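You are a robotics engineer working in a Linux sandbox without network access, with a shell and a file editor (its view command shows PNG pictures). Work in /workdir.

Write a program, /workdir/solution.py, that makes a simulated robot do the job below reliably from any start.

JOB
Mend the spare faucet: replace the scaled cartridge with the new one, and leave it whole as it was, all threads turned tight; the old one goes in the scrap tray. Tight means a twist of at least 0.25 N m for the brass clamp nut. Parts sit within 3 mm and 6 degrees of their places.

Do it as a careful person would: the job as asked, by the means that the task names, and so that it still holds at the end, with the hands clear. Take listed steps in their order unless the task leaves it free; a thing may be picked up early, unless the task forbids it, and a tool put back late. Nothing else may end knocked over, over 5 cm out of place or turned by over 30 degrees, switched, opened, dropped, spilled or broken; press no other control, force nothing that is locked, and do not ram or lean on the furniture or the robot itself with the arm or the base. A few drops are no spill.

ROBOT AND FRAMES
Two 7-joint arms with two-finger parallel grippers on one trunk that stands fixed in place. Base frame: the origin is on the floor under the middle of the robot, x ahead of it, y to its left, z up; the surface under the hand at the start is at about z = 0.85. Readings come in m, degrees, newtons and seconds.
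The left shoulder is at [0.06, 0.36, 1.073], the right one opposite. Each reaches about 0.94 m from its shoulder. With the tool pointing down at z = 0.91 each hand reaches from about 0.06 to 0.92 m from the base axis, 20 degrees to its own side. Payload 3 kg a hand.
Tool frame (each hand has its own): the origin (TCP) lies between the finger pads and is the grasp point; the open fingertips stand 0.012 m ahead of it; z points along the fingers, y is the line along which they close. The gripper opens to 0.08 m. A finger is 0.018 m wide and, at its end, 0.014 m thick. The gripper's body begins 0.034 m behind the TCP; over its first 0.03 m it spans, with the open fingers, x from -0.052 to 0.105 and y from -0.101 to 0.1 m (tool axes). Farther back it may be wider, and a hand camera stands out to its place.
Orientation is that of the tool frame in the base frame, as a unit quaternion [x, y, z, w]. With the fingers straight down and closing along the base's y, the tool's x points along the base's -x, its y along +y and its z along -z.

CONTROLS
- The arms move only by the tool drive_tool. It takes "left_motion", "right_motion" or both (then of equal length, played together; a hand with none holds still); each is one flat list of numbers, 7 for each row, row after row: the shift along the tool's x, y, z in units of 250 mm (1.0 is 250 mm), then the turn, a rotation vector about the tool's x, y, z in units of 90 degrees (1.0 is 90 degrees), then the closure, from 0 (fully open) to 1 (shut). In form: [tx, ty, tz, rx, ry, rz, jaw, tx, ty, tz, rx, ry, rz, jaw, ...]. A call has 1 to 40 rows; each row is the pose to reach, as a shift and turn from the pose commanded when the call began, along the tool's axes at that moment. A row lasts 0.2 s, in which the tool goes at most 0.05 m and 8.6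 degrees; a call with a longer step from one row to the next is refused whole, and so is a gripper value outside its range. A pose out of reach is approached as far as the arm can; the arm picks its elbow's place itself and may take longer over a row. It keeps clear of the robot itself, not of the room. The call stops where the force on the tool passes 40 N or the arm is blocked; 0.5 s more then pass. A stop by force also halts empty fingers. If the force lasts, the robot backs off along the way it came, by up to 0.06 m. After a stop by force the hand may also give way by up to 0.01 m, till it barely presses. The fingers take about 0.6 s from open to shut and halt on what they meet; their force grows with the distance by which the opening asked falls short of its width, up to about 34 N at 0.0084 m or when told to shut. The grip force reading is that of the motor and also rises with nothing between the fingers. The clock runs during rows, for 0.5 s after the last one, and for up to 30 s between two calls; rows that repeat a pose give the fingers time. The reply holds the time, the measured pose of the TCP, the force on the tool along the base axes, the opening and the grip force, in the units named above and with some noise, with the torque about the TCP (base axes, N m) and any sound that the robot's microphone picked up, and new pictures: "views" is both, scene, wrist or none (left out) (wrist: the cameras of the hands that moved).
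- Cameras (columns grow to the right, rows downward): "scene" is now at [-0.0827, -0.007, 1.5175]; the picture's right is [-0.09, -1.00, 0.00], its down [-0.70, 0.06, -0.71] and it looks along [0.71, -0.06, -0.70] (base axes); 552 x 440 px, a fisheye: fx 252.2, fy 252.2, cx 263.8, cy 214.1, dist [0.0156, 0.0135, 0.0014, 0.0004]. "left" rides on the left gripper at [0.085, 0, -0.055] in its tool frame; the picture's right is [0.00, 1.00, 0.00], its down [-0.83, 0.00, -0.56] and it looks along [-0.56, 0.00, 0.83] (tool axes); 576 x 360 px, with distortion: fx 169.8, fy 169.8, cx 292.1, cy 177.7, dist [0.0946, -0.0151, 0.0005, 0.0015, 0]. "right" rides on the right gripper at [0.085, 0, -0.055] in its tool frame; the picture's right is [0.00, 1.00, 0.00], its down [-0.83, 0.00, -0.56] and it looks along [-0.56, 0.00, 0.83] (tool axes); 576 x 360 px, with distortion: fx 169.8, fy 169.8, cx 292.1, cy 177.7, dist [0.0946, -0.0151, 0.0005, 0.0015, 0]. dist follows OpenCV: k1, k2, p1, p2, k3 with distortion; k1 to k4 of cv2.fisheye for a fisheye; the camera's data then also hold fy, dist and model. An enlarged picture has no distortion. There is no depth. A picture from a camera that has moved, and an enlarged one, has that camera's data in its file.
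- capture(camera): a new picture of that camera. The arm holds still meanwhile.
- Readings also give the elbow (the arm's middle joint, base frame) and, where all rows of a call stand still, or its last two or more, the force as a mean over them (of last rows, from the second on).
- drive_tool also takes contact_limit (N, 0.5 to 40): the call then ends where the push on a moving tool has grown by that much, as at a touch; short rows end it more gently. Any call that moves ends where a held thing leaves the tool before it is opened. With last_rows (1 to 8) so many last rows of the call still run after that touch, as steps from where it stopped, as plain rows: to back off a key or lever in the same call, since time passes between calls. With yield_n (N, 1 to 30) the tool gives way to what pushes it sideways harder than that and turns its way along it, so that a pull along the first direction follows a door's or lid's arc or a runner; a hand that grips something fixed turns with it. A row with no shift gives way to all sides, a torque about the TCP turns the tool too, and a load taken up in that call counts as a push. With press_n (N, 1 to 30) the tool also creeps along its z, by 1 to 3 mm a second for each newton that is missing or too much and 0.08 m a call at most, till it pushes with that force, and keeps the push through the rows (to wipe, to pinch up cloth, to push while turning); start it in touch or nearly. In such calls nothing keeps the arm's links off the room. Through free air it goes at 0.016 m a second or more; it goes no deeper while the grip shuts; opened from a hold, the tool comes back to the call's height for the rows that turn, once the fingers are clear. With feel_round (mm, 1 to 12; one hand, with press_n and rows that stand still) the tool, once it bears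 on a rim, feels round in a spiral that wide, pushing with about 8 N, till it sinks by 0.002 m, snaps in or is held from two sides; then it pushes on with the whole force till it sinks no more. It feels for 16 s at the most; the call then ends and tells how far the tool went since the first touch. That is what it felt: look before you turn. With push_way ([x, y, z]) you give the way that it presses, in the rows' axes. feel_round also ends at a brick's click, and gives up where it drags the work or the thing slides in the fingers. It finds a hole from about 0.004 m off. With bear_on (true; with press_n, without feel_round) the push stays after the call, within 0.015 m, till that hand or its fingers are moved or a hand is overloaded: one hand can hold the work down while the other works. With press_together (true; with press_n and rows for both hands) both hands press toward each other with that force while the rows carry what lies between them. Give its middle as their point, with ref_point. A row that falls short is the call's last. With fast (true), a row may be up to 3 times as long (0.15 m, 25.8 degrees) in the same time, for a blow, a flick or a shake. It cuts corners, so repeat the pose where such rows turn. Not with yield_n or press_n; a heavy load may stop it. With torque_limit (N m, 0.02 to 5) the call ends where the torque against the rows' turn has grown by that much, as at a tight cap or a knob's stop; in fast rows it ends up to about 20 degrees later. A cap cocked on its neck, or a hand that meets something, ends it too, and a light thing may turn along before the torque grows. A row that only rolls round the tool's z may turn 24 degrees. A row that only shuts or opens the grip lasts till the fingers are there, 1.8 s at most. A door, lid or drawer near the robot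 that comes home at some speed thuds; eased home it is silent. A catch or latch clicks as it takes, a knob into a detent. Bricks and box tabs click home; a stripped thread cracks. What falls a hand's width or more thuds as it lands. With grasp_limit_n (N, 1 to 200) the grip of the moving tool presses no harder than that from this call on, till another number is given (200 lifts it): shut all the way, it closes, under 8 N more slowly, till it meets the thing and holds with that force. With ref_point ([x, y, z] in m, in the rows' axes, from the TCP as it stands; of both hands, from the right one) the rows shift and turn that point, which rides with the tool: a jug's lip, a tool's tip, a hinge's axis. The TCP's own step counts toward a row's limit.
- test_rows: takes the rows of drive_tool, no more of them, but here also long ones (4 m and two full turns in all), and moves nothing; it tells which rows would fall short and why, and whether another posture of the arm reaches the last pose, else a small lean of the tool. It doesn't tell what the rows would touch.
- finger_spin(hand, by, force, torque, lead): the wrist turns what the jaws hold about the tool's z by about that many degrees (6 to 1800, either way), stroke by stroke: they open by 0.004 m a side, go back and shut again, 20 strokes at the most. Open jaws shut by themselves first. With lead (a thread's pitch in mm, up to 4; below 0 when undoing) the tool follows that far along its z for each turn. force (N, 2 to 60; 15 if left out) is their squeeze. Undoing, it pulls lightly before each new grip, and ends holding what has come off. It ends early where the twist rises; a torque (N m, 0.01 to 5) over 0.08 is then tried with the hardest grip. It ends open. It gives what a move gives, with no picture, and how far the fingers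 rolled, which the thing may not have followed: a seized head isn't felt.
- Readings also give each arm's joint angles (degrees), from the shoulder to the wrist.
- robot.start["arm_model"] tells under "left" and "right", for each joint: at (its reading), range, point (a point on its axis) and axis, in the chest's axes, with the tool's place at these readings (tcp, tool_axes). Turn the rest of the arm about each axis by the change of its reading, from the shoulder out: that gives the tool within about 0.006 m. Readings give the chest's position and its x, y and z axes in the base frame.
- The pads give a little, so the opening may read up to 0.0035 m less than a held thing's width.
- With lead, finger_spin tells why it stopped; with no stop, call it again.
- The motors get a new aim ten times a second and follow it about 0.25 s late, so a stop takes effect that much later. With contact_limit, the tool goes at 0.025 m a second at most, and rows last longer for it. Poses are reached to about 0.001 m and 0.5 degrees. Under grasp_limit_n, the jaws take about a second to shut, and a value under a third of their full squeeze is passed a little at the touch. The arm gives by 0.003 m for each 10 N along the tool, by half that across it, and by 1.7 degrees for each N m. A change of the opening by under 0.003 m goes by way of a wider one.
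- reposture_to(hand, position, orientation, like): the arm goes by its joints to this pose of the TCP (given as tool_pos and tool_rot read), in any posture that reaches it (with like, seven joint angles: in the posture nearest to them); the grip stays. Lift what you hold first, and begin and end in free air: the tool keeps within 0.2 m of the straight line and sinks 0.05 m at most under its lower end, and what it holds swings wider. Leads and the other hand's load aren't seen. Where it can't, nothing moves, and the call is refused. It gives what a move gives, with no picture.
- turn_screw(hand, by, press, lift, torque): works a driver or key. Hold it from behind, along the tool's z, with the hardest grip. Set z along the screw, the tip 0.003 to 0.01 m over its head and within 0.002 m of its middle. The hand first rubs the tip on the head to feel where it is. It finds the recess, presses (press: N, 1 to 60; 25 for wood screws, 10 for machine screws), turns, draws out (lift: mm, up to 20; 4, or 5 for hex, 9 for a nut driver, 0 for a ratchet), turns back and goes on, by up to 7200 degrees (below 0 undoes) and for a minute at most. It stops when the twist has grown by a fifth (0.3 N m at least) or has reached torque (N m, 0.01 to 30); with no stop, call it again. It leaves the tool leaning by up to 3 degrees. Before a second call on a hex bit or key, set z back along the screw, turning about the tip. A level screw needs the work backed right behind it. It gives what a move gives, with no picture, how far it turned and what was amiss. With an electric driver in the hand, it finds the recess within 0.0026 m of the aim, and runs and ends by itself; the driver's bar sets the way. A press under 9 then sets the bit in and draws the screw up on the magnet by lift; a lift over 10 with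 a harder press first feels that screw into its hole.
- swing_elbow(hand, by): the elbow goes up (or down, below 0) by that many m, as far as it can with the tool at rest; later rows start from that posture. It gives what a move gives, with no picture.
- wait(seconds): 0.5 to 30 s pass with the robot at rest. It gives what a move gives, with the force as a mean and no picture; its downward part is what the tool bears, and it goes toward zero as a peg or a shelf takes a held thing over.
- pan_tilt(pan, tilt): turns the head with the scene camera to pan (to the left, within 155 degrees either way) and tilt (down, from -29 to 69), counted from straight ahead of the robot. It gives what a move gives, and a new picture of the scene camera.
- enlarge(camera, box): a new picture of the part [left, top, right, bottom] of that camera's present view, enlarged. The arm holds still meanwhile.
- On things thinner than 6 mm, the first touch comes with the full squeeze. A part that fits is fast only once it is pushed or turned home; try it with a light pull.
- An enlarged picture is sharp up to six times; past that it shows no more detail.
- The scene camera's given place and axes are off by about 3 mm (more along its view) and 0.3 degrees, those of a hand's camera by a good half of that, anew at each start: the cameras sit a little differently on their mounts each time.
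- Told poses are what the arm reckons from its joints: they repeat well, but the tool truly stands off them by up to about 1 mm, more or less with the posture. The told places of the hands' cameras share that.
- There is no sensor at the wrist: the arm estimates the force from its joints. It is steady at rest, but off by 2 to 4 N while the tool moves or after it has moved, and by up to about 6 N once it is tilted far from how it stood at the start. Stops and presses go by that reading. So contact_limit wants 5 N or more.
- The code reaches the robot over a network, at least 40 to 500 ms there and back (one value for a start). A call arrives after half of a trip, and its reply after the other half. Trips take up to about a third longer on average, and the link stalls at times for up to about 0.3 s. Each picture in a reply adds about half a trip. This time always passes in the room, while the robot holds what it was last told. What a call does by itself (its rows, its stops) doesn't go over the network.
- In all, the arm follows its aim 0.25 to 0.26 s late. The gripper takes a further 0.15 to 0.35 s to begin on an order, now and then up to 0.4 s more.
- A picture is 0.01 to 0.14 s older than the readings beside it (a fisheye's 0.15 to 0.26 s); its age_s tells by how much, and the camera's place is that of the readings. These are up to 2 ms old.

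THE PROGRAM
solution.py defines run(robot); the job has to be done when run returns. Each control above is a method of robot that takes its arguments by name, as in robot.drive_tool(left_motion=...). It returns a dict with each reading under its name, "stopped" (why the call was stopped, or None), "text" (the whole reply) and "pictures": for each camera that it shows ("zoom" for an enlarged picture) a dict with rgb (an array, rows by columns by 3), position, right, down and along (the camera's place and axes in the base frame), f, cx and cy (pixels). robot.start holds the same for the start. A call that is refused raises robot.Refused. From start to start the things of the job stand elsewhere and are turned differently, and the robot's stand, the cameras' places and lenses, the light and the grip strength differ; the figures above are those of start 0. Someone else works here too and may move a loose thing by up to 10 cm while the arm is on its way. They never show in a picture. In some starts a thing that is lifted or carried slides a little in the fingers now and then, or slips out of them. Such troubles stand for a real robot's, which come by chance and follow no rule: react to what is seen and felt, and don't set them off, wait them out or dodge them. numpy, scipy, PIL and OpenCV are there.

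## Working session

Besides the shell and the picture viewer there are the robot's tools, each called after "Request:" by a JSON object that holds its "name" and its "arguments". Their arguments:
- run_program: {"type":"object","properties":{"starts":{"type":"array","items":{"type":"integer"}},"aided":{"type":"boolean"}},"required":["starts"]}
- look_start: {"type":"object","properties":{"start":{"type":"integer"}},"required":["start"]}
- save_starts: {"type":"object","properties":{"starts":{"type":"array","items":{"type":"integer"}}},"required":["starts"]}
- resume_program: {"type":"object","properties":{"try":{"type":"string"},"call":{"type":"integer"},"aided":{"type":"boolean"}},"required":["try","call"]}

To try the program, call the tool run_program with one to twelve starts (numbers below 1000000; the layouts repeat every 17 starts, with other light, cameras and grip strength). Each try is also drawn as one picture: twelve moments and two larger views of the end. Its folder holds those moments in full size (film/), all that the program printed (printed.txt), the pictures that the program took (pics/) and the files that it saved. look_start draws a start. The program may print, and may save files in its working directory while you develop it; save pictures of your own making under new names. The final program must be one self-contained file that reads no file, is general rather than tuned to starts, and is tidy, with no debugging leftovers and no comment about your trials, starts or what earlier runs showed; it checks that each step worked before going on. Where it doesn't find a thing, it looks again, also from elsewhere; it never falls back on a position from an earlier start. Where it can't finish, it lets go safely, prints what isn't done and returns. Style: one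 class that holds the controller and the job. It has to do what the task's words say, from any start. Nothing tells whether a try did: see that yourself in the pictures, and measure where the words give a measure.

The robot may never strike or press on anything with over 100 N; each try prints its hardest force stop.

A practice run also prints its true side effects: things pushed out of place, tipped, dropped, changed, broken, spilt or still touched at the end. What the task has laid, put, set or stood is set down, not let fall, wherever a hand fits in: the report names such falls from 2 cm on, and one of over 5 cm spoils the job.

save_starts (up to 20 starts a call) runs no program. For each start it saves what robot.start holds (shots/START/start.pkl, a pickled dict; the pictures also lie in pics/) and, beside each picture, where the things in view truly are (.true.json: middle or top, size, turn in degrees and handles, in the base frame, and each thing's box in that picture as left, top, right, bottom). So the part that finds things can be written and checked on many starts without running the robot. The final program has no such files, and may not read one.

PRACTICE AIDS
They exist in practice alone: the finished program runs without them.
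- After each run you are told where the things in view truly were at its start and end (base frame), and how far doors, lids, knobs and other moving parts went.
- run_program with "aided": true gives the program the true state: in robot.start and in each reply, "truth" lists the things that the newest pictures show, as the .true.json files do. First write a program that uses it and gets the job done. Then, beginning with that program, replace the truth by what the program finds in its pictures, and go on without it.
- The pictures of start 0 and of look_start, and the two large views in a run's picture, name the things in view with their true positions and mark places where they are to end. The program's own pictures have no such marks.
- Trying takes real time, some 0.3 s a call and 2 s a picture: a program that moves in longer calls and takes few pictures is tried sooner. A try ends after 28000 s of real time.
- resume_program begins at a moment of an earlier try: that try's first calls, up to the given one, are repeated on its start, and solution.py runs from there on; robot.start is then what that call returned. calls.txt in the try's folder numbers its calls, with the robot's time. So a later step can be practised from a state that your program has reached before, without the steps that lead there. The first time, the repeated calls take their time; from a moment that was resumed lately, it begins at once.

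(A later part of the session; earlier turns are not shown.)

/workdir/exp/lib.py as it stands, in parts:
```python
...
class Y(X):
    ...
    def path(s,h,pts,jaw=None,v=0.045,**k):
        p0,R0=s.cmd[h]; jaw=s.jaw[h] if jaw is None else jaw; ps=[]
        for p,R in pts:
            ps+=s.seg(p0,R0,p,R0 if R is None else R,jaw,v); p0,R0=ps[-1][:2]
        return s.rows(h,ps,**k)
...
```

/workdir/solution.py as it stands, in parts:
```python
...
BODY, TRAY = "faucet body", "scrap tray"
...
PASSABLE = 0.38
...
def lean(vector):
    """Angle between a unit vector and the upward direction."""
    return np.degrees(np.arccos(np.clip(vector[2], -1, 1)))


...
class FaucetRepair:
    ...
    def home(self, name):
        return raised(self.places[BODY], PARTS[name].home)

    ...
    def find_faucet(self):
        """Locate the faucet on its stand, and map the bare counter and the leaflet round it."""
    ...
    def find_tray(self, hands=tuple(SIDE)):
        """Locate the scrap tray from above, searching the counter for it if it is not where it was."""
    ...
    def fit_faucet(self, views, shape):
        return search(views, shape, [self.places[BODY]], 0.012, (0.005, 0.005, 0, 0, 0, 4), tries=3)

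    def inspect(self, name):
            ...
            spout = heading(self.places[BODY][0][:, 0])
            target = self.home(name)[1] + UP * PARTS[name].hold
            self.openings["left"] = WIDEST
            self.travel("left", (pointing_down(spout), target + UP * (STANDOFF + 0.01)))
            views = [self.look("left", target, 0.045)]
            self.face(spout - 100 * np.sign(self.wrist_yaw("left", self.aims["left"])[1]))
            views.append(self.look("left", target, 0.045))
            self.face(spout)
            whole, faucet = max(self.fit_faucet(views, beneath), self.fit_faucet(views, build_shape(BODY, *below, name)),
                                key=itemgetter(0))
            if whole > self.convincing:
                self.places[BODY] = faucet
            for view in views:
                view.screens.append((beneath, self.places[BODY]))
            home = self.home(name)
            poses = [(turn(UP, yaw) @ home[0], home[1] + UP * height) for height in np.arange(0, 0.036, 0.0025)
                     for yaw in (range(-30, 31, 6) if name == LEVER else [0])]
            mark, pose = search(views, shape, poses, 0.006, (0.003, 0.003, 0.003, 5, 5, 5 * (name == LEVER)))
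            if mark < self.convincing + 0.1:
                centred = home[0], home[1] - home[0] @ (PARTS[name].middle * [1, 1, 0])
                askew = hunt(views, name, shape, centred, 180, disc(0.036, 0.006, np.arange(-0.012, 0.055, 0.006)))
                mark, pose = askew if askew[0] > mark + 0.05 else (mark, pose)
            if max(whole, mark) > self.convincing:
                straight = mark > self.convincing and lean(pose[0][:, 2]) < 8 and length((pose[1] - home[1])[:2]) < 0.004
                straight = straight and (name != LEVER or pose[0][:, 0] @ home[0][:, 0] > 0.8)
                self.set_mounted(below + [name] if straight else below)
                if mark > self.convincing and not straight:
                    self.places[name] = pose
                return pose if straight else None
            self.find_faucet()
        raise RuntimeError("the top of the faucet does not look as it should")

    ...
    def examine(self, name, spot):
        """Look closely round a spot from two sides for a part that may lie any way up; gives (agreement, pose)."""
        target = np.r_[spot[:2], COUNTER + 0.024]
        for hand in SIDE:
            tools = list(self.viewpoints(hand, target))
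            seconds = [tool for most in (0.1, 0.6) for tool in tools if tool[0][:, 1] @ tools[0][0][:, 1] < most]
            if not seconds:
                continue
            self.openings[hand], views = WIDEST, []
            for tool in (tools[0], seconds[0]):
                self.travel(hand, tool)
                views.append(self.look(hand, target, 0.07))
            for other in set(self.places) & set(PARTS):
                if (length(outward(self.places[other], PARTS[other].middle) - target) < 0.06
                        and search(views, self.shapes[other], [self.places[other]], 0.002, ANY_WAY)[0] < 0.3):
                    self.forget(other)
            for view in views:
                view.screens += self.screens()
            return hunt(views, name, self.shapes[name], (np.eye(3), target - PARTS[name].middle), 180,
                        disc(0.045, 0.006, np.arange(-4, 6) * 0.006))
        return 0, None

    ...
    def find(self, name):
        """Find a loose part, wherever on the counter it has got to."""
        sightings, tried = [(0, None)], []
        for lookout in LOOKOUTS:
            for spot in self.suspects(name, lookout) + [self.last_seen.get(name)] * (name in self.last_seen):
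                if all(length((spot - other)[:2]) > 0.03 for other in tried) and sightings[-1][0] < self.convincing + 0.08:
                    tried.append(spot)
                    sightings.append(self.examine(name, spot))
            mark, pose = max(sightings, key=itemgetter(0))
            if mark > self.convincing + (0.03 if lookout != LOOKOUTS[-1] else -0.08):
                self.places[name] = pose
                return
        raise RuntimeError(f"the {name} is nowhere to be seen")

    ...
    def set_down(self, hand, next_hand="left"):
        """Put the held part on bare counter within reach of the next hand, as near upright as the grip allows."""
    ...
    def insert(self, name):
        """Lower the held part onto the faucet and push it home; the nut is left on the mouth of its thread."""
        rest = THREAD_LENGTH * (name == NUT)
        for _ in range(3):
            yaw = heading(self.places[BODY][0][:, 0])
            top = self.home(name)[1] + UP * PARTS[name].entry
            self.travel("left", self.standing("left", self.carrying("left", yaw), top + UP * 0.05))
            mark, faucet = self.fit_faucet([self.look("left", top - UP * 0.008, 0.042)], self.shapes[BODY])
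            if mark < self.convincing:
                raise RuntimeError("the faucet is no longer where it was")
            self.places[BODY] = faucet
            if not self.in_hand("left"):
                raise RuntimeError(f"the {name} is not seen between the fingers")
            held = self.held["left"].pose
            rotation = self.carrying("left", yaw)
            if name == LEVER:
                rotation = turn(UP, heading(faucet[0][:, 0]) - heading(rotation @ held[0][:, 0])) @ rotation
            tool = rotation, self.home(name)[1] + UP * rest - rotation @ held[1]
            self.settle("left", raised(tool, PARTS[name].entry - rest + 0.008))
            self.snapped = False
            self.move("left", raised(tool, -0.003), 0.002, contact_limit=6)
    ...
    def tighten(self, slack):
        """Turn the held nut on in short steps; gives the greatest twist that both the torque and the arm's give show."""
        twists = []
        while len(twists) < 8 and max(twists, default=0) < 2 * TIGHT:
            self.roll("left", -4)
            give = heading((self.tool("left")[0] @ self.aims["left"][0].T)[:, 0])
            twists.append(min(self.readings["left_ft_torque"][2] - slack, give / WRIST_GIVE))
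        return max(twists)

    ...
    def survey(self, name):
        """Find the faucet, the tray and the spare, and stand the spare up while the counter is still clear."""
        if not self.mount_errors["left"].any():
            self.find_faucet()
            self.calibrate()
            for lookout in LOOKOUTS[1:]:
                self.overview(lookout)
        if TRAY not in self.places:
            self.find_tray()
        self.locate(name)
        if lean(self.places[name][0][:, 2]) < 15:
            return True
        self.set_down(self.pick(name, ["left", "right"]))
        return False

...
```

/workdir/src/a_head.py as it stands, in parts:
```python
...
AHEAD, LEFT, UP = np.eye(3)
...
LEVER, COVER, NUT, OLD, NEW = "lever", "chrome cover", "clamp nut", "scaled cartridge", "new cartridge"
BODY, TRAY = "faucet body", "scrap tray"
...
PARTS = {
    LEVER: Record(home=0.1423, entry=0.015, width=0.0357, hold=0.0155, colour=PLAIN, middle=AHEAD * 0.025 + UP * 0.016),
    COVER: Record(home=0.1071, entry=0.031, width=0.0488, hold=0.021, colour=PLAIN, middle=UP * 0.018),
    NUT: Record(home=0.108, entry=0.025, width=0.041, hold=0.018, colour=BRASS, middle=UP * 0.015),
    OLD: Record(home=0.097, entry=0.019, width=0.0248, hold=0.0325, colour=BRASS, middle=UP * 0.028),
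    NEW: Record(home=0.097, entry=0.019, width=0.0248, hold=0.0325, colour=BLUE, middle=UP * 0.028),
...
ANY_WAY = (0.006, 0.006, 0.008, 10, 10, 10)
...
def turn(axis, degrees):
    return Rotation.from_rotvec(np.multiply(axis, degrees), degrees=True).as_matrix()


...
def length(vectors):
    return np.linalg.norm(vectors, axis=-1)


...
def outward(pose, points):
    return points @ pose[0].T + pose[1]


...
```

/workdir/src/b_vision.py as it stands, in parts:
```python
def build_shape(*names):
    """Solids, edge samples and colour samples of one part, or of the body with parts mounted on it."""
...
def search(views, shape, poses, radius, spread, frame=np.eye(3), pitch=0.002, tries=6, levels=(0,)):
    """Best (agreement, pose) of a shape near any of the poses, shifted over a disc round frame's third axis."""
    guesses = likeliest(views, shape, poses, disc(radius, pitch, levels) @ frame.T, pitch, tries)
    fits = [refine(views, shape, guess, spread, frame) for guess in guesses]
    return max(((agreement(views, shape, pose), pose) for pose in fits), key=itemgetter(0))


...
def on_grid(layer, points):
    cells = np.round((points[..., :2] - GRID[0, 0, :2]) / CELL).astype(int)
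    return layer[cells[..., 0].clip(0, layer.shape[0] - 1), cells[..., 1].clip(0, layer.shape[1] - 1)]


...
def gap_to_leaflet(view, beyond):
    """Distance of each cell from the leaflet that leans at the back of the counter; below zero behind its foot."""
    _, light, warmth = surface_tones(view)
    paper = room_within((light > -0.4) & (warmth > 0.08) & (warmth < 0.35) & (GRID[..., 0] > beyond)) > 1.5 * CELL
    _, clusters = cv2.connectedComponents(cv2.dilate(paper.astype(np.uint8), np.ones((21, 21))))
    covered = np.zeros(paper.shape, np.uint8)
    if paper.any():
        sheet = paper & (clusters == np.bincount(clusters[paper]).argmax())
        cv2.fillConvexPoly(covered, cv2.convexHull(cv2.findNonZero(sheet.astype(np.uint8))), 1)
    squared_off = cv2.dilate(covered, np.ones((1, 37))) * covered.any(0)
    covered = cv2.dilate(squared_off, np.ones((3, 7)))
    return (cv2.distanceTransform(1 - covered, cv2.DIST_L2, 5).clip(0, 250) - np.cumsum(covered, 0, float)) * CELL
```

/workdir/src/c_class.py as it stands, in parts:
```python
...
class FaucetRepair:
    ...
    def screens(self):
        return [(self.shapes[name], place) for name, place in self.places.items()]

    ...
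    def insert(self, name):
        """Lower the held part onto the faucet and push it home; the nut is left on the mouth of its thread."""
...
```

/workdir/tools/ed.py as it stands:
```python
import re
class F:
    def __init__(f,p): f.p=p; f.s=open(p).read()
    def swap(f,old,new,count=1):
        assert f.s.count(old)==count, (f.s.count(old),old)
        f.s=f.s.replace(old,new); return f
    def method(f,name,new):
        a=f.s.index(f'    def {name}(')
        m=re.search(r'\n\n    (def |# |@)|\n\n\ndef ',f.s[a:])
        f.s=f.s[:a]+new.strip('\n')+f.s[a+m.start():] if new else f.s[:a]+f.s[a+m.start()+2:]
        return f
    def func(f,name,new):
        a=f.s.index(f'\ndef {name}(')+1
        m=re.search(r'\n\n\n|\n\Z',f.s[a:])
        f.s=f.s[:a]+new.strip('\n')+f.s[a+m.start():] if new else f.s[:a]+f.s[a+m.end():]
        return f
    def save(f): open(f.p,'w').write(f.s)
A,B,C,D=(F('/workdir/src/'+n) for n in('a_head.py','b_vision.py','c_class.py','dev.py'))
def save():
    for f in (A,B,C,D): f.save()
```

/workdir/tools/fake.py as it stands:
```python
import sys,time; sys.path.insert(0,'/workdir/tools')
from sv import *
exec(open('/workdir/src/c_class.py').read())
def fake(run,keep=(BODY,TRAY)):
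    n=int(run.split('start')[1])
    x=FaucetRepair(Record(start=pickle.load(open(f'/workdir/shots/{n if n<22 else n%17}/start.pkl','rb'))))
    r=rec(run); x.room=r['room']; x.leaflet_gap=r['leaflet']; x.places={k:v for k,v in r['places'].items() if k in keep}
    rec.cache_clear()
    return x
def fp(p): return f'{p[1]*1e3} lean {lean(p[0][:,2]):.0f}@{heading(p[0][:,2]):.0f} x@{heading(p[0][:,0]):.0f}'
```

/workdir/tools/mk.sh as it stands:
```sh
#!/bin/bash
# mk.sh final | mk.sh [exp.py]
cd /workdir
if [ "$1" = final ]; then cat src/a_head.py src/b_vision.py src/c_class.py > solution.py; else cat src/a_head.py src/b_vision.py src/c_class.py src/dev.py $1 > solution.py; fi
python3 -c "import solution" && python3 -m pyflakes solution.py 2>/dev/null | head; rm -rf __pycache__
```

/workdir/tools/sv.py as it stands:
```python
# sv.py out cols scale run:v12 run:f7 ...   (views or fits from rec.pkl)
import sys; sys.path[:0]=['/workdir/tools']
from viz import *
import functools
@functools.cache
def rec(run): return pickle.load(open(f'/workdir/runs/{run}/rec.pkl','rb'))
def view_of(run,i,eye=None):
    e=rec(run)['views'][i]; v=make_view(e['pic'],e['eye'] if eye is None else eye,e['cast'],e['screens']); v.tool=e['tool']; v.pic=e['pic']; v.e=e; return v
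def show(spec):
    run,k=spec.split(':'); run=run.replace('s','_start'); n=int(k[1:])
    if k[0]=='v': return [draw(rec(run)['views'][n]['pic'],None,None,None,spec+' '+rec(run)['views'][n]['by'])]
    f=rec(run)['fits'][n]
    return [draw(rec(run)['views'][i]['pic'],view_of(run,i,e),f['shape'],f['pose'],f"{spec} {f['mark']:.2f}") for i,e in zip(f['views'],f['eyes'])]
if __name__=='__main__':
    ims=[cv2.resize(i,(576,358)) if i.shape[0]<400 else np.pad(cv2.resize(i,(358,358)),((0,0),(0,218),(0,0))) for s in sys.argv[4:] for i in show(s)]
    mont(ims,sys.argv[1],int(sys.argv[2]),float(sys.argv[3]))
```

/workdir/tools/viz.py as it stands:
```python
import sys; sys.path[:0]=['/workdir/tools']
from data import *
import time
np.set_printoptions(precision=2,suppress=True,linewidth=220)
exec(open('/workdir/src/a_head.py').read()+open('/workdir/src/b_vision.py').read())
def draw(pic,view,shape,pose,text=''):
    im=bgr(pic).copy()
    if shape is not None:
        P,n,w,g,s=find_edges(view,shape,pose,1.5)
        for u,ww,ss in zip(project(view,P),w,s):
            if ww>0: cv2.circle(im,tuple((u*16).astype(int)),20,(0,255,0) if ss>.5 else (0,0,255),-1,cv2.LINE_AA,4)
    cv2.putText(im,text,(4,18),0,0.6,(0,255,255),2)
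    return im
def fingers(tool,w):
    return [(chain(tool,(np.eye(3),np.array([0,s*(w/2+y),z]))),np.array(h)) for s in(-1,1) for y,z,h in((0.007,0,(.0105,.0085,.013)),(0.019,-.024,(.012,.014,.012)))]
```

```bash
cd /workdir/tools; cat > t_leaf.py <<'E'
from fake import *
import glob,re
for f in sorted(glob.glob('/workdir/runs/02[14]_*/rec.pkl'))+sorted(glob.glob('/workdir/runs/017_*/rec.pkl')):
    run=f.split('/')[-2]
    r=rec(run); t=r['views'][0]['truth'].get('faucet leaflet')
    L=gap_to_leaflet(view_of(run,0),r['places'][BODY][1][0]+.05)
    if not t: print(run,list(r['views'][0]['truth']),L.min()); continue
    c=np.array(t['centre']); R=turn(UP,t['yaw']); u,w=R[:,0],R[:,1]
    foot=np.array([c+u*s-w*.0965 for s in np.linspace(-.21,.21,7)])
    side=np.array([c-u*.21+w*(-.0965+d) for d in (.03,.07,.13)])
    print(run,np.round(foot[0,:2]*1e3),np.round(on_grid(L,foot)*1e3),np.round(on_grid(L,side)*1e3),'old',np.round(on_grid(r['leaflet'],foot)*1e3))
    rec.cache_clear()
E
python3 t_leaf.py | sed 's/  */ /g;s/\. / /g'
```

```text
021_start101 ['faucet body', 'cartridge', 'chrome cover', 'faucet lever', 'spare scrap', 'side plate', 'dish rack', 'spares pad'] -0.232
021_start105 [753 252.] [ 8 4 -4 -4 -8 -8 -12.] [ -28 -68 -128.] old [ 44 -4 -8 -8 -12 -12 -16.]
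021_start108 ['faucet body', 'cartridge', 'chrome cover', 'faucet lever', 'spare scrap', 'dish rack', 'side plate', 'spares pad'] -0.136
021_start112 ['faucet body', 'cartridge', 'chrome cover', 'faucet lever', 'spare scrap', 'spares pad', 'side plate'] -0.096
021_start113 ['faucet body', 'cartridge', 'chrome cover', 'faucet lever', 'spare scrap', 'spares pad', 'dish rack', 'side plate'] -0.036000000000000004
021_start114 [737 277.] [20 12 8 4 8 4 8.] [ -16 -56 -116.] old [46 8 8 8 8 8 11.]
021_start115 [841 231.] [ -8 -8 -12 -12 -8 4 12.] [ -40 -76 -140.] old [ 9 4 -4 -4 -4 4 8.]
021_start116 [747 122.] [24 20 20 18 16 12 12.] [ -8 -48 -108.] old [20 16 20 16 12 12 23.]
024_start19 ['faucet body', 'cartridge', 'chrome cover', 'faucet lever', 'spare scrap', 'side plate', 'dish rack', 'spares pad'] -0.2
024_start22 ['faucet body', 'cartridge', 'chrome cover', 'faucet lever', 'spare scrap', 'side plate', 'spares pad'] -0.096
024_start24 [747 234.] [28 20 12 8 8 8 11.] [ -4 -44 -104.] old [59 16 12 12 13 16 18.]
024_start25 [729 154.] [ 4 -4 -8 -8 -8 -8 -8.] [ -32 -72 -132.] old [ 6 -8 -12 -8 -12 -8 -4.]
024_start26 [723 116.] [12 8 4 -4 -8 -8 -8.] [ -20 -60 -120.] old [52 4 -4 -4 -8 -8 -4.]
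024_start27 ['faucet body', 'cartridge', 'chrome cover', 'faucet lever', 'spare scrap', 'side plate', 'spares pad'] -0.088
024_start29 [737 277.] [ 8 -4 -8 -12 -12 -12 -8.] [ -28 -68 -124.] old [ 39 -8 -8 -12 -8 -8 -4.]
024_start30 [841 231.] [-12 -12 -16 -16 -12 -4 8.] [ -44 -80 -144.] old [ 4 -4 -8 -8 -8 -4 9.]
017_start0 ['faucet body', 'cartridge', 'chrome cover', 'faucet lever', 'spare scrap', 'side plate', 'spares pad'] -0.108
017_start1 ['faucet body', 'cartridge', 'chrome cover', 'faucet lever', 'spare scrap', 'spares pad', 'side plate'] -0.14
017_start10 ['faucet body', 'cartridge', 'chrome cover', 'faucet lever', 'spare scrap', 'side plate', 'spares pad'] -0.084
017_start11 ['faucet body', 'cartridge', 'chrome cover', 'faucet lever', 'spare scrap', 'dish rack', 'spares pad', 'side plate'] -0.016
017_start12 [737 277.] [16 8 4 -4 -4 -4 -4.] [ -16 -56 -112.] old [49 8 4 -4 4 4 8.]
017_start15 [758 227.] [ 24 12 -4 -12 -12 -12 -12.] [ -8 -48 -100.] old [56 8 -4 -4 -4 -4 9.]
017_start2 ['faucet body', 'cartridge', 'chrome cover', 'faucet lever', 'spare scrap', 'side plate', 'dish rack', 'spares pad'] -0.192
017_start5 ['faucet body', 'cartridge', 'chrome cover', 'faucet lever', 'spare scrap', 'spares pad', 'side plate'] -0.1
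017_start6 ['faucet body', 'cartridge', 'chrome cover', 'faucet lever', 'spare scrap', 'spares pad', 'dish rack', 'side plate'] -0.148
017_start7 [747 234.] [20 12 4 -4 4 4 8.] [ -12 -52 -108.] old [56 8 6 8 8 12 17.]
017_start8 [729 155.] [16 12 8 11 8 12 8.] [ -20 -60 -120.] old [12 8 8 8 8 11 13.]
017_start9 [723 116.] [20 16 12 8 4 4 4.] [ -12 -52 -112.] old [52 12 8 8 4 4 6.]
```

```bash
cd /workdir; python3 - <<'E'
import sys; sys.path.insert(0,'tools')
from ed import *
B.swap('np.ones((3, 7))','np.ones((5, 7))'); save()
E
cd tools; sed -i "s/t=r\['views'\]\[0\]\['truth'\]/t=r['views'][-1]['truth']/" t_leaf.py; python3 t_leaf.py | sed 's/  */ /g;s/\. / /g;s/old.*//'
```

```text
021_start101 [816 123.] [ 8 -4 -12 -20 -16 -8 8.] [ -24 -68 -132.] 
021_start105 [753 252.] [ 4 -4 -8 -8 -12 -12 -16.] [ -32 -72 -132.] 
021_start108 [847 178.] [12 8 4 4 -4 4 4.] [ -20 -60 -120.] 
021_start112 [891 121.] [ 8 4 -4 -4 -8 -8 -8.] [ -24 -64 -100.] 
021_start113 [954 385.] [4 4 4 4 4 4 4.] [-28 -40 -40.] 
021_start114 [737 277.] [16 8 4 -4 4 -4 4.] [ -20 -60 -120.] 
021_start115 [841 231.] [-12 -12 -16 -16 -12 -4 8.] [ -44 -80 -144.] 
021_start116 [747 122.] [20 16 16 14 12 8 8.] [ -12 -52 -112.] 
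024_start19 [784 95.] [12 8 4 4 4 -4 4.] [ -20 -60 -120.] 
024_start22 [894 146.] [54 8 8 8 8 8 8.] [52 56 57.] 
024_start24 [747 234.] [24 16 8 4 4 4 8.] [ -8 -48 -108.] 
024_start25 [729 154.] [ -4 -8 -12 -12 -12 -12 -12.] [ -36 -76 -136.] 
024_start26 [736 65.] [ -8 -12 -16 -16 -16 -12 -12.] [ -36 -76 -136.] 
024_start27 [891 121.] [16 12 6 8 4 4 4.] [-16 -56 -92.] 
024_start29 [738 277.] [ 4 -8 -12 -16 -16 -16 -16.] [ -32 -72 -128.] 
024_start30 [841 231.] [-16 -16 -20 -20 -16 -8 4.] [ -48 -84 -148.] 
017_start0 [933 187.] [17 13 12 8 6 16 28.] [-20 -52 -56.] 
017_start1 [914 96.] [-12 -20 -24 -24 -28 -24 -20.] [ -48 -88 -100.] 
017_start10 [891 121.] [16 12 8 8 4 4 4.] [-16 -56 17.] 
017_start11 [954 385.] [24 24 24 24 24 24 25.] [ -8 -20 -20.] 
017_start12 [737 277.] [12 4 -4 -8 -8 -8 -8.] [ -20 -60 -116.] 
017_start15 [758 227.] [ 20 8 -8 -16 -16 -16 -16.] [ -12 -52 -104.] 
017_start2 [784 95.] [20 16 8 11 8 8 12.] [ -12 -52 -112.] 
017_start5 [894 146.] [45 4 4 4 4 4 4.] [44 48 48.] 
017_start6 [847 177.] [ -4 -8 -12 -12 -16 -16 -16.] [ -32 -72 -132.] 
017_start7 [747 234.] [16 8 -4 -8 -4 -4 4.] [ -16 -56 -112.] 
017_start8 [729 155.] [12 8 4 8 4 8 4.] [ -24 -64 -124.] 
017_start9 [723 116.] [16 12 8 4 -4 -4 -4.] [ -16 -56 -116.] 
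```

```bash
cd /workdir/tools; cat > t_nb.py <<'E'
import sys,re,glob,time; sys.path.insert(0,'/workdir/tools')
from sv import *
from multiprocessing import Pool
cv2.setNumThreads(1)
TN={LEVER:'faucet lever',COVER:'chrome cover',NUT:'brass clamp nut',OLD:'scaled cartridge',NEW:'cartridge'}
SH={n:build_shape(n) for n in PARTS}
def one(run):
    out=[]; spot=None
    for l in open(f'/workdir/runs/{run}/log.txt'):
        m=re.search(r'> examine (.*) \[(.*)\]',l)
        if m: name,spot=m[1],np.array(m[2].split(),float)/1e3
        m=re.search(r'hunt#(\d+)',l)
        if m and spot is not None:
            f=rec(run)['fits'][int(m[1])]; vs=[view_of(run,i) for i in f['views']]; sc=vs[0].screens[1:]
            for v in vs: v.screens=v.screens[:1]
            target=np.r_[spot[:2],.874]
            for sh,p in sc:
                n=[n for n in SH if len(SH[n].points)==len(sh.points) and len(sh.colours)==len(SH[n].colours) and (sh.colours==SH[n].colours).all()]
                if n and length(outward(p,PARTS[n[0]].middle)-target)<.06:
                    t=vs[1].e['truth'][TN[n[0]]]
                    out.append((round(search(vs,SH[n[0]],[p],.002,ANY_WAY)[0],2),n[0][:7],round(length((outward(p,PARTS[n[0]].middle)-t['centre'])[:2])*1e3),run[-2:],int(m[1])))
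        if '< examine' in l: spot=None
    rec.cache_clear()
    return out
with Pool(2) as P: rs=sum(P.map(one,[f.split('/')[-1] for f in sorted(glob.glob('/workdir/runs/024_*'))],1),[])
print(sorted(rs))
E
time python3 t_nb.py
```

```text
[(0.0, 'clamp n', 45, '24', 109), (0.01, 'clamp n', 45, '24', 95), (0.01, 'clamp n', 45, '24', 121), (0.02, 'clamp n', 45, '24', 107), (0.1, 'chrome ', 19, '30', 109), (0.1, 'chrome ', 19, '30', 127), (0.11, 'chrome ', 19, '30', 97), (0.11, 'chrome ', 19, '30', 99), (0.11, 'chrome ', 19, '30', 107), (0.11, 'chrome ', 19, '30', 115), (0.11, 'chrome ', 19, '30', 125), (0.12, 'chrome ', 19, '30', 117), (0.17, 'lever', 13, '27', 183), (0.18, 'lever', 13, '27', 192), (0.66, 'lever', 6, '30', 127), (0.66, 'new car', 0, '25', 23), (0.67, 'lever', 6, '30', 99), (0.68, 'lever', 6, '30', 109), (0.68, 'lever', 6, '30', 117), (0.7, 'new car', 1, '27', 111), (0.71, 'clamp n', 5, '24', 85), (0.72, 'new car', 1, '19', 64), (0.75, 'new car', 1, '27', 135), (0.77, 'chrome ', 3, '27', 160), (0.77, 'lever', 6, '19', 64), (0.77, 'new car', 1, '27', 119), (0.78, 'new car', 1, '27', 127), (0.79, 'new car', 1, '29', 18), (0.92, 'clamp n', 0, '25', 96)]
real	0m6.637s
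user	0m10.822s
sys	0m0.554s
```

```bash
cd /workdir; python3 - <<'E'
import sys; sys.path.insert(0,'tools')
from ed import *
C.swap("0.002, ANY_WAY)[0] < 0.3):","0.002, ANY_WAY)[0] < PASSABLE):")
C.swap('''            if mark < self.convincing:
                raise RuntimeError("the faucet is no longer where it was")
''','''            if mark < self.convincing:
                self.set_down("left")
                self.find_faucet()
                raise RuntimeError("the faucet was not where it had been")
''')
C.swap('''        if TRAY not in self.places:
            self.find_tray()
        hands = sorted''','''        self.find_tray()
        hands = sorted''')
C.swap('''            whole, faucet = max(self.fit_faucet(views, beneath), self.fit_faucet(views, build_shape(BODY, *below, name)),
                                key=itemgetter(0))
''','''            fits = [self.fit_faucet(views, stack) for stack in (beneath, build_shape(BODY, *below, name))]
            whole, faucet = max(fits, key=itemgetter(0))
''')
C.swap('''                straight = mark > self.convincing and lean(pose[0][:, 2]) < 8 and length((pose[1] - home[1])[:2]) < 0.004
                straight = straight and (name != LEVER or pose[0][:, 0] @ home[0][:, 0] > 0.8)
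''','''                straight = (mark > self.convincing and lean(pose[0][:, 2]) < 8
                            and length((pose[1] - home[1])[:2]) < 0.004
                            and (name != LEVER or pose[0][:, 0] @ home[0][:, 0] > 0.8))
''')
C.swap('''                if all(length((spot - other)[:2]) > 0.03 for other in tried) and sightings[-1][0] < self.convincing + 0.08:
''','''                fresh = all(length((spot - other)[:2]) > 0.03 for other in tried)
                if fresh and sightings[-1][0] < self.convincing + 0.08:
''')
C.swap("Turn the held nut on in short steps; gives the greatest twist that both the torque and the arm's give show.","Turn the held nut on in short steps; gives the greatest twist that both torque and the arm's give show.")
save()
E
tools/mk.sh final; awk 'length>120{print FILENAME":"FNR": "length}' solution.py
cat > tools/unused.py <<'E'
import ast,re,builtins
s=open('/workdir/solution.py').read(); t=ast.parse(s)
words=re.findall(r'\w+',s)
names=set()
for n in ast.walk(t):
    if isinstance(n,(ast.FunctionDef,ast.ClassDef)): names.add(n.name)
    if isinstance(n,ast.Name) and isinstance(n.ctx,ast.Store): names.add(n.id)
    if isinstance(n,ast.Attribute) and isinstance(n.ctx,ast.Store): names.add(n.attr)
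    if isinstance(n,ast.alias): names.add(n.asname or n.name)
    if isinstance(n,ast.arg): names.add(n.arg)
    if isinstance(n,ast.ExceptHandler) and n.name: names.add(n.name)
print('once:',[n for n in names if words.count(n)<2])
print('undefined:',{n.id for n in ast.walk(t) if isinstance(n,ast.Name)}-names-set(dir(builtins)))
print('self undefined:',set(re.findall(r'self\.(\w+)',s))-names)
for f in ast.walk(t):
    if isinstance(f,ast.FunctionDef):
        st={n.id for n in ast.walk(f) if isinstance(n,ast.Name) and isinstance(n.ctx,ast.Store)}|{a.arg for a in f.args.args}
        ld={n.id for n in ast.walk(f) if isinstance(n,ast.Name) and isinstance(n.ctx,ast.Load)}
        if st-ld-{'_'}: print(f.name,st-ld-{'_'})
E
python3 tools/unused.py; cp solution.py /tmp/final_025.py; cp -r src /tmp/src_025
```

```text
once: ['__init__']
undefined: set()
self undefined: set()
likeliest {'mark'}
```

Request:
{"name": "run_program", "arguments": {"starts": [200,201,202,203,204,205,206,207,208,209,210,211]}}

```text
start 200: the program ran to its end; ended at 534 s after 292 calls; force stops 0; side effects: none; picture: runs/025_start200/film.png
truly, at the start (base frame, m): faucet body middle [0.672, 0.083, 0.907], turned -93.0 degrees; cartridge middle [0.419, 0.01, 0.88], turned -131.0 degrees; chrome cover middle [0.674, 0.119, 0.975], turned -93.0 degrees; faucet lever middle [0.673, 0.088, 1.009], turned -93.0 degrees; spare scrap top [0.67, -0.24, 0.854], turned -90.0 degrees; side plate middle [0.475, -0.28, 0.86], turned -90.0 degrees; scrap tray middle [0.67, -0.24, 0.865], turned -90.0 degrees
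truly, at the end (base frame, m): faucet body middle [0.67, 0.083, 0.907], turned -92.0 degrees; cartridge middle [0.672, 0.119, 0.977], turned -123.0 degrees; chrome cover middle [0.672, 0.119, 0.975], turned -91.0 degrees; faucet lever middle [0.671, 0.088, 1.009], turned -92.0 degrees; scaled cartridge middle [0.668, -0.239, 0.884], turned -130.0 degrees; spare scrap top [0.67, -0.24, 0.854], turned -90.0 degrees; side plate middle [0.475, -0.28, 0.86], turned -90.0 degrees; dish rack middle [0.59, -0.68, 0.913], turned -90.0 degrees
the clamp nut is no longer where it was; taking the step up again
The clamp nut took a twist of 0.75 N m.
The faucet is mended.

start 201: the program ran to its end; ended at 550 s after 300 calls; force stops 0; side effects: none; picture: runs/025_start201/film.png
truly, at the start (base frame, m): faucet body middle [0.638, 0.103, 0.907], turned -82.0 degrees; cartridge middle [0.465, 0.066, 0.88], turned 143.0 degrees; chrome cover middle [0.633, 0.139, 0.975], turned -82.0 degrees; faucet lever middle [0.637, 0.108, 1.009], turned -82.0 degrees; spare scrap top [0.67, -0.19, 0.854], turned -90.0 degrees; side plate middle [0.475, -0.23, 0.86], turned -90.0 degrees; scrap tray middle [0.67, -0.19, 0.865], turned -90.0 degrees; faucet leaflet middle [0.854, -0.083, 0.983], turned -87.0 degrees
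truly, at the end (base frame, m): faucet body middle [0.636, 0.103, 0.907], turned -82.0 degrees; cartridge middle [0.631, 0.14, 0.977], turned 139.0 degrees; chrome cover middle [0.631, 0.14, 0.975], turned -129.0 degrees; faucet lever middle [0.635, 0.109, 1.009], turned -83.0 degrees; scaled cartridge middle [0.67, -0.191, 0.884], turned -37.0 degrees; spare scrap top [0.67, -0.19, 0.854], turned -90.0 degrees; dish rack middle [0.59, -0.63, 0.913], turned -90.0 degrees; side plate middle [0.475, -0.23, 0.86], turned -90.0 degrees
The clamp nut took a twist of 0.39 N m.
the fingers met something on their way in; taking the step up again
The faucet is mended.

start 202: the program ran to its end; ended at 451 s after 277 calls; force stops 0; side effects: none; picture: runs/025_start202/film.png
truly, at the start (base frame, m): faucet body middle [0.628, 0.126, 0.907], turned -71.0 degrees; cartridge middle [0.432, 0.034, 0.88], turned 57.0 degrees; chrome cover middle [0.616, 0.161, 0.975], turned -71.0 degrees; faucet lever middle [0.626, 0.131, 1.009], turned -71.0 degrees; spare scrap top [0.67, -0.19, 0.854], turned -90.0 degrees; scrap tray middle [0.67, -0.19, 0.865], turned -90.0 degrees; side plate middle [0.475, -0.23, 0.86], turned -90.0 degrees; spares pad middle [0.44, 0.18, 0.853], turned -90.0 degrees
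truly, at the end (base frame, m): faucet body middle [0.628, 0.126, 0.907], turned -71.0 degrees; cartridge middle [0.615, 0.161, 0.977], turned 71.0 degrees; chrome cover middle [0.616, 0.161, 0.975], turned -84.0 degrees; faucet lever middle [0.626, 0.131, 1.009], turned -71.0 degrees; scaled cartridge middle [0.669, -0.188, 0.884], turned -29.0 degrees; spare scrap top [0.67, -0.19, 0.854], turned -90.0 degrees; dish rack middle [0.59, -0.63, 0.913], turned -90.0 degrees; side plate middle [0.475, -0.23, 0.86], turned -90.0 degrees
The clamp nut took a twist of 0.68 N m.
The faucet is mended.

start 203: the program ran to its end; ended at 547 s after 274 calls; force stops 0; side effects: none; picture: runs/025_start203/film.png
truly, at the start (base frame, m): faucet body middle [0.6, 0.055, 0.907], turned -98.0 degrees; cartridge middle [0.406, 0.17, 0.886], turned -97.0 degrees; chrome cover middle [0.605, 0.092, 0.975], turned -98.0 degrees; faucet lever middle [0.601, 0.061, 1.009], turned -98.0 degrees; spare scrap top [0.67, -0.24, 0.854], turned -90.0 degrees; spares pad middle [0.43, 0.146, 0.853], turned -92.0 degrees; side plate middle [0.475, -0.28, 0.86], turned -90.0 degrees; scrap tray middle [0.67, -0.24, 0.865], turned -90.0 degrees
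truly, at the end (base frame, m): faucet body middle [0.6, 0.055, 0.907], turned -98.0 degrees; cartridge middle [0.604, 0.091, 0.977], turned -121.0 degrees; chrome cover middle [0.605, 0.092, 0.975], turned -14.0 degrees; faucet lever middle [0.6, 0.061, 1.009], turned -98.0 degrees; scaled cartridge middle [0.67, -0.24, 0.884], turned -137.0 degrees; spare scrap top [0.67, -0.24, 0.854], turned -90.0 degrees; side plate middle [0.475, -0.28, 0.86], turned -90.0 degrees; dish rack middle [0.59, -0.68, 0.913], turned -90.0 degrees
The clamp nut took a twist of 0.80 N m.
The faucet is mended.

start 204: the program ran to its end; ended at 563 s after 333 calls; force stops 0; side effects: none; picture: runs/025_start204/film.png
truly, at the start (base frame, m): faucet body middle [0.704, 0.053, 0.907], turned -93.0 degrees; cartridge middle [0.46, 0.059, 0.862], turned -74.0 degrees; chrome cover middle [0.706, 0.09, 0.975], turned -93.0 degrees; faucet lever middle [0.704, 0.059, 1.009], turned -93.0 degrees; spare scrap top [0.77, -0.24, 0.854], turned -90.0 degrees; side plate middle [0.575, -0.28, 0.86], turned -90.0 degrees; scrap tray middle [0.77, -0.24, 0.865], turned -90.0 degrees; faucet leaflet middle [0.992, -0.038, 0.983], turned -100.0 degrees
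truly, at the end (base frame, m): faucet body middle [0.702, 0.055, 0.907], turned -96.0 degrees; cartridge middle [0.706, 0.091, 0.977], turned 155.0 degrees; chrome cover middle [0.706, 0.091, 0.975], turned -111.0 degrees; faucet lever middle [0.703, 0.06, 1.009], turned -96.0 degrees; scaled cartridge middle [0.768, -0.242, 0.884], turned -55.0 degrees; spare scrap top [0.77, -0.24, 0.854], turned -90.0 degrees; side plate middle [0.575, -0.28, 0.86], turned -90.0 degrees
the left hand fell short of its aim; taking the step up again
The clamp nut took a twist of 0.54 N m.
The faucet is mended.

start 205: the program ran to its end; ended at 531 s after 280 calls; force stops 0; side effects: none; picture: runs/025_start205/film.png
truly, at the start (base frame, m): faucet body middle [0.749, 0.098, 0.907], turned -72.0 degrees; cartridge middle [0.524, -0.013, 0.88], turned 89.0 degrees; chrome cover middle [0.737, 0.133, 0.975], turned -72.0 degrees; faucet lever middle [0.747, 0.103, 1.009], turned -72.0 degrees; spare scrap top [0.77, -0.24, 0.854], turned -90.0 degrees; spares pad middle [0.54, 0.13, 0.853], turned -90.0 degrees; side plate middle [0.575, -0.28, 0.86], turned -90.0 degrees; scrap tray middle [0.77, -0.24, 0.865], turned -90.0 degrees; faucet leaflet middle [0.988, -0.123, 0.983], turned -96.0 degrees
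truly, at the end (base frame, m): faucet body middle [0.748, 0.097, 0.907], turned -73.0 degrees; cartridge middle [0.738, 0.132, 0.977], turned 93.0 degrees; chrome cover middle [0.737, 0.133, 0.975], turned -103.0 degrees; faucet lever middle [0.747, 0.103, 1.009], turned -72.0 degrees; scaled cartridge middle [0.77, -0.24, 0.884], turned -115.0 degrees; spare scrap top [0.77, -0.24, 0.854], turned -90.0 degrees; side plate middle [0.575, -0.28, 0.86], turned -90.0 degrees
The clamp nut took a twist of 0.41 N m.
The faucet is mended.

start 206: the program ran to its end; ended at 946 s after 473 calls; force stops 0; side effects: none; picture: runs/025_start206/film.png
truly, at the start (base frame, m): faucet body middle [0.616, 0.058, 0.907], turned -105.0 degrees; cartridge middle [0.472, -0.066, 0.88], turned -41.0 degrees; chrome cover middle [0.626, 0.093, 0.975], turned -105.0 degrees; faucet lever middle [0.618, 0.063, 1.009], turned -105.0 degrees; spare scrap top [0.67, -0.24, 0.854], turned -90.0 degrees; side plate middle [0.475, -0.28, 0.86], turned -90.0 degrees; scrap tray middle [0.67, -0.24, 0.865], turned -90.0 degrees; spares pad middle [0.44, 0.13, 0.853], turned -90.0 degrees; faucet leaflet middle [0.898, -0.106, 0.983], turned -85.0 degrees
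truly, at the end (base frame, m): faucet body middle [0.622, 0.056, 0.907], turned -102.0 degrees; cartridge middle [0.629, 0.091, 0.977], turned -89.0 degrees; chrome cover middle [0.63, 0.092, 0.975], turned -81.0 degrees; faucet lever middle [0.623, 0.061, 1.009], turned -102.0 degrees; scaled cartridge middle [0.667, -0.24, 0.884], turned -129.0 degrees; spare scrap top [0.67, -0.24, 0.854], turned -90.0 degrees; side plate middle [0.475, -0.28, 0.86], turned -90.0 degrees; dish rack middle [0.59, -0.68, 0.913], turned -90.0 degrees
the clamp nut slipped out of the fingers; taking the step up again
The clamp nut took a twist of 0.67 N m.
the fingers did not close on the chrome cover; taking the step up again
the lever slipped out of the fingers; taking the step up again
the lever slipped out of the fingers; taking the step up again
The faucet is mended.

start 207: the program ran to its end; ended at 526 s after 260 calls; force stops 0; side effects: none; picture: runs/025_start207/film.png
truly, at the start (base frame, m): faucet body middle [0.654, 0.175, 0.907], turned -96.0 degrees; cartridge middle [0.524, 0.14, 0.88], turned -133.0 degrees; chrome cover middle [0.658, 0.211, 0.975], turned -96.0 degrees; faucet lever middle [0.655, 0.18, 1.009], turned -96.0 degrees; spare scrap top [0.67, -0.14, 0.854], turned -90.0 degrees; scrap tray middle [0.67, -0.14, 0.865], turned -90.0 degrees; side plate middle [0.475, -0.18, 0.86], turned -90.0 degrees; faucet leaflet middle [0.857, 0.044, 0.983], turned -88.0 degrees; spares pad middle [0.44, 0.23, 0.853], turned -90.0 degrees
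truly, at the end (base frame, m): faucet body middle [0.653, 0.175, 0.907], turned -96.0 degrees; cartridge middle [0.657, 0.211, 0.977], turned -169.0 degrees; chrome cover middle [0.657, 0.211, 0.975], turned 128.0 degrees; faucet lever middle [0.654, 0.18, 1.009], turned -96.0 degrees; scaled cartridge middle [0.653, -0.142, 0.884], turned 0.0 degrees; spare scrap top [0.67, -0.14, 0.854], turned -90.0 degrees; dish rack middle [0.59, -0.58, 0.913], turned -90.0 degrees; spares pad middle [0.44, 0.23, 0.853], turned -90.0 degrees; side plate middle [0.475, -0.18, 0.86], turned -90.0 degrees
the chrome cover slipped out of the fingers; taking the step up again
The clamp nut took a twist of 0.52 N m.
The faucet is mended.

start 208: the program ran to its end; ended at 522 s after 300 calls; force stops 0; side effects: none; picture: runs/025_start208/film.png
truly, at the start (base frame, m): faucet body middle [0.667, 0.113, 0.907], turned -91.0 degrees; cartridge middle [0.56, 0.058, 0.88], turned 89.0 degrees; chrome cover middle [0.668, 0.15, 0.975], turned -91.0 degrees; faucet lever middle [0.667, 0.118, 1.009], turned -91.0 degrees; spare scrap top [0.72, -0.14, 0.854], turned -90.0 degrees; side plate middle [0.525, -0.18, 0.86], turned -90.0 degrees; scrap tray middle [0.72, -0.14, 0.865], turned -90.0 degrees; spares pad middle [0.49, 0.23, 0.853], turned -90.0 degrees
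truly, at the end (base frame, m): faucet body middle [0.667, 0.113, 0.907], turned -91.0 degrees; cartridge middle [0.667, 0.15, 0.977], turned 5.0 degrees; chrome cover middle [0.668, 0.15, 0.975], turned -121.0 degrees; faucet lever middle [0.667, 0.119, 1.009], turned -91.0 degrees; scaled cartridge middle [0.718, -0.14, 0.884], turned -1.0 degrees; spare scrap top [0.72, -0.14, 0.854], turned -90.0 degrees; dish rack middle [0.64, -0.58, 0.913], turned -90.0 degrees; spares pad middle [0.49, 0.23, 0.853], turned -90.0 degrees; side plate middle [0.525, -0.18, 0.86], turned -90.0 degrees
the clamp nut slipped out of the fingers; taking the step up again
The clamp nut took a twist of 0.93 N m.
The faucet is mended.

start 209: the program ran to its end; ended at 516 s after 297 calls; force stops 0; side effects: none; picture: runs/025_start209/film.png
truly, at the start (base frame, m): faucet body middle [0.734, 0.068, 0.907], turned -77.0 degrees; cartridge middle [0.587, -0.084, 0.88], turned 96.0 degrees; chrome cover middle [0.726, 0.103, 0.975], turned -77.0 degrees; faucet lever middle [0.732, 0.073, 1.009], turned -77.0 degrees; spare scrap top [0.77, -0.24, 0.854], turned -90.0 degrees; side plate middle [0.575, -0.28, 0.86], turned -90.0 degrees; spares pad middle [0.54, 0.13, 0.853], turned -90.0 degrees
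truly, at the end (base frame, m): faucet body middle [0.733, 0.067, 0.907], turned -76.0 degrees; cartridge middle [0.723, 0.103, 0.977], turned 114.0 degrees; chrome cover middle [0.723, 0.103, 0.975], turned -61.0 degrees; faucet lever middle [0.732, 0.073, 1.009], turned -75.0 degrees; scaled cartridge middle [0.769, -0.244, 0.884], turned -140.0 degrees; spare scrap top [0.77, -0.24, 0.854], turned -90.0 degrees; side plate middle [0.575, -0.28, 0.86], turned -90.0 degrees
the clamp nut slipped out of the fingers; taking the step up again
The clamp nut took a twist of 0.64 N m.
The faucet is mended.

start 210: the program ran to its end; ended at 551 s after 288 calls; force stops 0; side effects: none; picture: runs/025_start210/film.png
truly, at the start (base frame, m): faucet body middle [0.691, 0.144, 0.907], turned -78.0 degrees; cartridge middle [0.552, 0.045, 0.88], turned -61.0 degrees; chrome cover middle [0.684, 0.179, 0.975], turned -78.0 degrees; faucet lever middle [0.69, 0.149, 1.009], turned -78.0 degrees; spare scrap top [0.72, -0.19, 0.854], turned -90.0 degrees; side plate middle [0.525, -0.23, 0.86], turned -90.0 degrees; spares pad middle [0.49, 0.18, 0.853], turned -90.0 degrees; scrap tray middle [0.72, -0.19, 0.865], turned -90.0 degrees
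truly, at the end (base frame, m): faucet body middle [0.691, 0.144, 0.907], turned -78.0 degrees; cartridge middle [0.683, 0.179, 0.977], turned -59.0 degrees; chrome cover middle [0.683, 0.18, 0.975], turned -57.0 degrees; faucet lever middle [0.69, 0.149, 1.009], turned -77.0 degrees; scaled cartridge middle [0.724, -0.191, 0.884], turned 11.0 degrees; spare scrap top [0.72, -0.19, 0.854], turned -90.0 degrees; dish rack middle [0.64, -0.63, 0.913], turned -90.0 degrees; side plate middle [0.525, -0.23, 0.86], turned -90.0 degrees
The clamp nut took a twist of 0.51 N m.
The faucet is mended.

start 211: the program ran to its end; ended at 394 s after 259 calls; force stops 0; side effects: none; picture: runs/025_start211/film.png
truly, at the start (base frame, m): faucet body middle [0.623, 0.135, 0.907], turned -107.0 degrees; cartridge middle [0.385, 0.148, 0.886], turned -13.0 degrees; chrome cover middle [0.634, 0.17, 0.975], turned -107.0 degrees; faucet lever middle [0.625, 0.14, 1.009], turned -107.0 degrees; spare scrap top [0.67, -0.14, 0.854], turned -90.0 degrees; side plate middle [0.475, -0.18, 0.86], turned -90.0 degrees
truly, at the end (base frame, m): faucet body middle [0.623, 0.135, 0.907], turned -107.0 degrees; chrome cover middle [0.634, 0.17, 0.975], turned -103.0 degrees; faucet lever middle [0.625, 0.14, 1.009], turned -107.0 degrees; scaled cartridge middle [0.653, -0.14, 0.884], turned -159.0 degrees; spare scrap top [0.67, -0.14, 0.854], turned -90.0 degrees; dish rack middle [0.59, -0.58, 0.913], turned -90.0 degrees; side plate middle [0.475, -0.18, 0.86], turned -90.0 degrees
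The clamp nut took a twist of 0.36 N m.
The faucet is mended.
```

```bash
cd /workdir; cp /tmp/final_025.py good_025.py.txt; rm good_020.py.txt; cat tools/calls.py; for s in 206 208 209 204 201; do echo == $s; grep -n "left the tool" runs/025_start$s/calls.txt | cut -c1-60; done; head -c 1500 runs/025_start208/calls.txt
```

```text
import sys,json,glob,numpy as np
run,a,b=sys.argv[1],float(sys.argv[2]),float(sys.argv[3])
pics=sorted(glob.glob(f'runs/{run}/pics/*zoom.json')); k=0; out=[]
for l in open(f'runs/{run}/calls.txt'):
    n,t,_,c=l.split()[:4]; e=''
    if c=='enlarge' and k<len(pics):
        j=json.load(open(pics[k])); e=f"[{pics[k].split('/')[-1][:3]} {(np.array(j['position'])*1e3).round().astype(int)}]"; k+=1
    if a<=float(t)<=b: out.append(f'{n}:{t}{c[0]}{e}'+' '.join(l.split()[4:])[:20])
print(' '.join(out))
== 206
== 208
== 209
== 204
== 201
1 3.2 s drive_tool
2 5.8 s drive_tool
3 7.1 s pan_tilt
4 7.3 s enlarge
5 7.6 s enlarge
6 9.7 s drive_tool
7 9.9 s enlarge
8 13.6 s drive_tool
9 13.8 s enlarge
10 15.5 s drive_tool
11 15.7 s enlarge
12 18.6 s drive_tool
13 18.8 s enlarge
14 21.0 s drive_tool
15 22.4 s drive_tool
16 22.6 s enlarge
17 24.1 s drive_tool
18 29.7 s drive_tool
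19 31.0 s pan_tilt
20 31.2 s enlarge
21 31.5 s enlarge
22 36.2 s drive_tool
23 37.7 s pan_tilt
24 38.0 s enlarge
25 38.2 s enlarge
26 41.0 s drive_tool
27 42.3 s pan_tilt
28 42.5 s enlarge
29 42.8 s enlarge
30 46.5 s drive_tool
31 50.4 s drive_tool
32 50.5 s enlarge
33 54.5 s drive_tool
34 58.2 s drive_tool
35 59.4 s pan_tilt
36 59.7 s enlarge
37 60.0 s enlarge
38 63.0 s drive_tool
39 63.1 s enlarge
40 67.5 s drive_tool
41 67.6 s enlarge
42 72.7 s drive_tool
43 72.8 s enlarge
44 74.6 s drive_tool
45 74.8 s enlarge
46 76.7 s drive_tool
47 78.6 s drive_tool
48 81.5 s drive_tool
49 83.3 s drive_tool
50 84.9 s drive_tool
51 86.2 s drive_tool
52 86.4 s enlarge
53 89.4 s drive_tool
54 89.6 s enlarge
55 92.7 s drive_tool
56 95.3 s drive_tool
57 96.5 s drive_tool
58 98.0 s drive_tool
59 98.2 s enlarge
60 101.3 s drive_tool
61 101.5 s enlarge
62 103.2 s drive_tool
63 103.4 s enlarge
64 105.1 s drive_tool
65 106.9 s drive_tool
66 109.8 s drive_tool
67 111.6 s drive_tool
68 113.2 s drive_tool
69 115.1 s drive_tool
70 115.3 s enlarge
71 118.0 s drive_tool
72 118.2 s enlarge
73 121.2 s drive_tool
74 123.8 s drive_tool
75 125.1 s drive_tool
76 126.5 s drive
```

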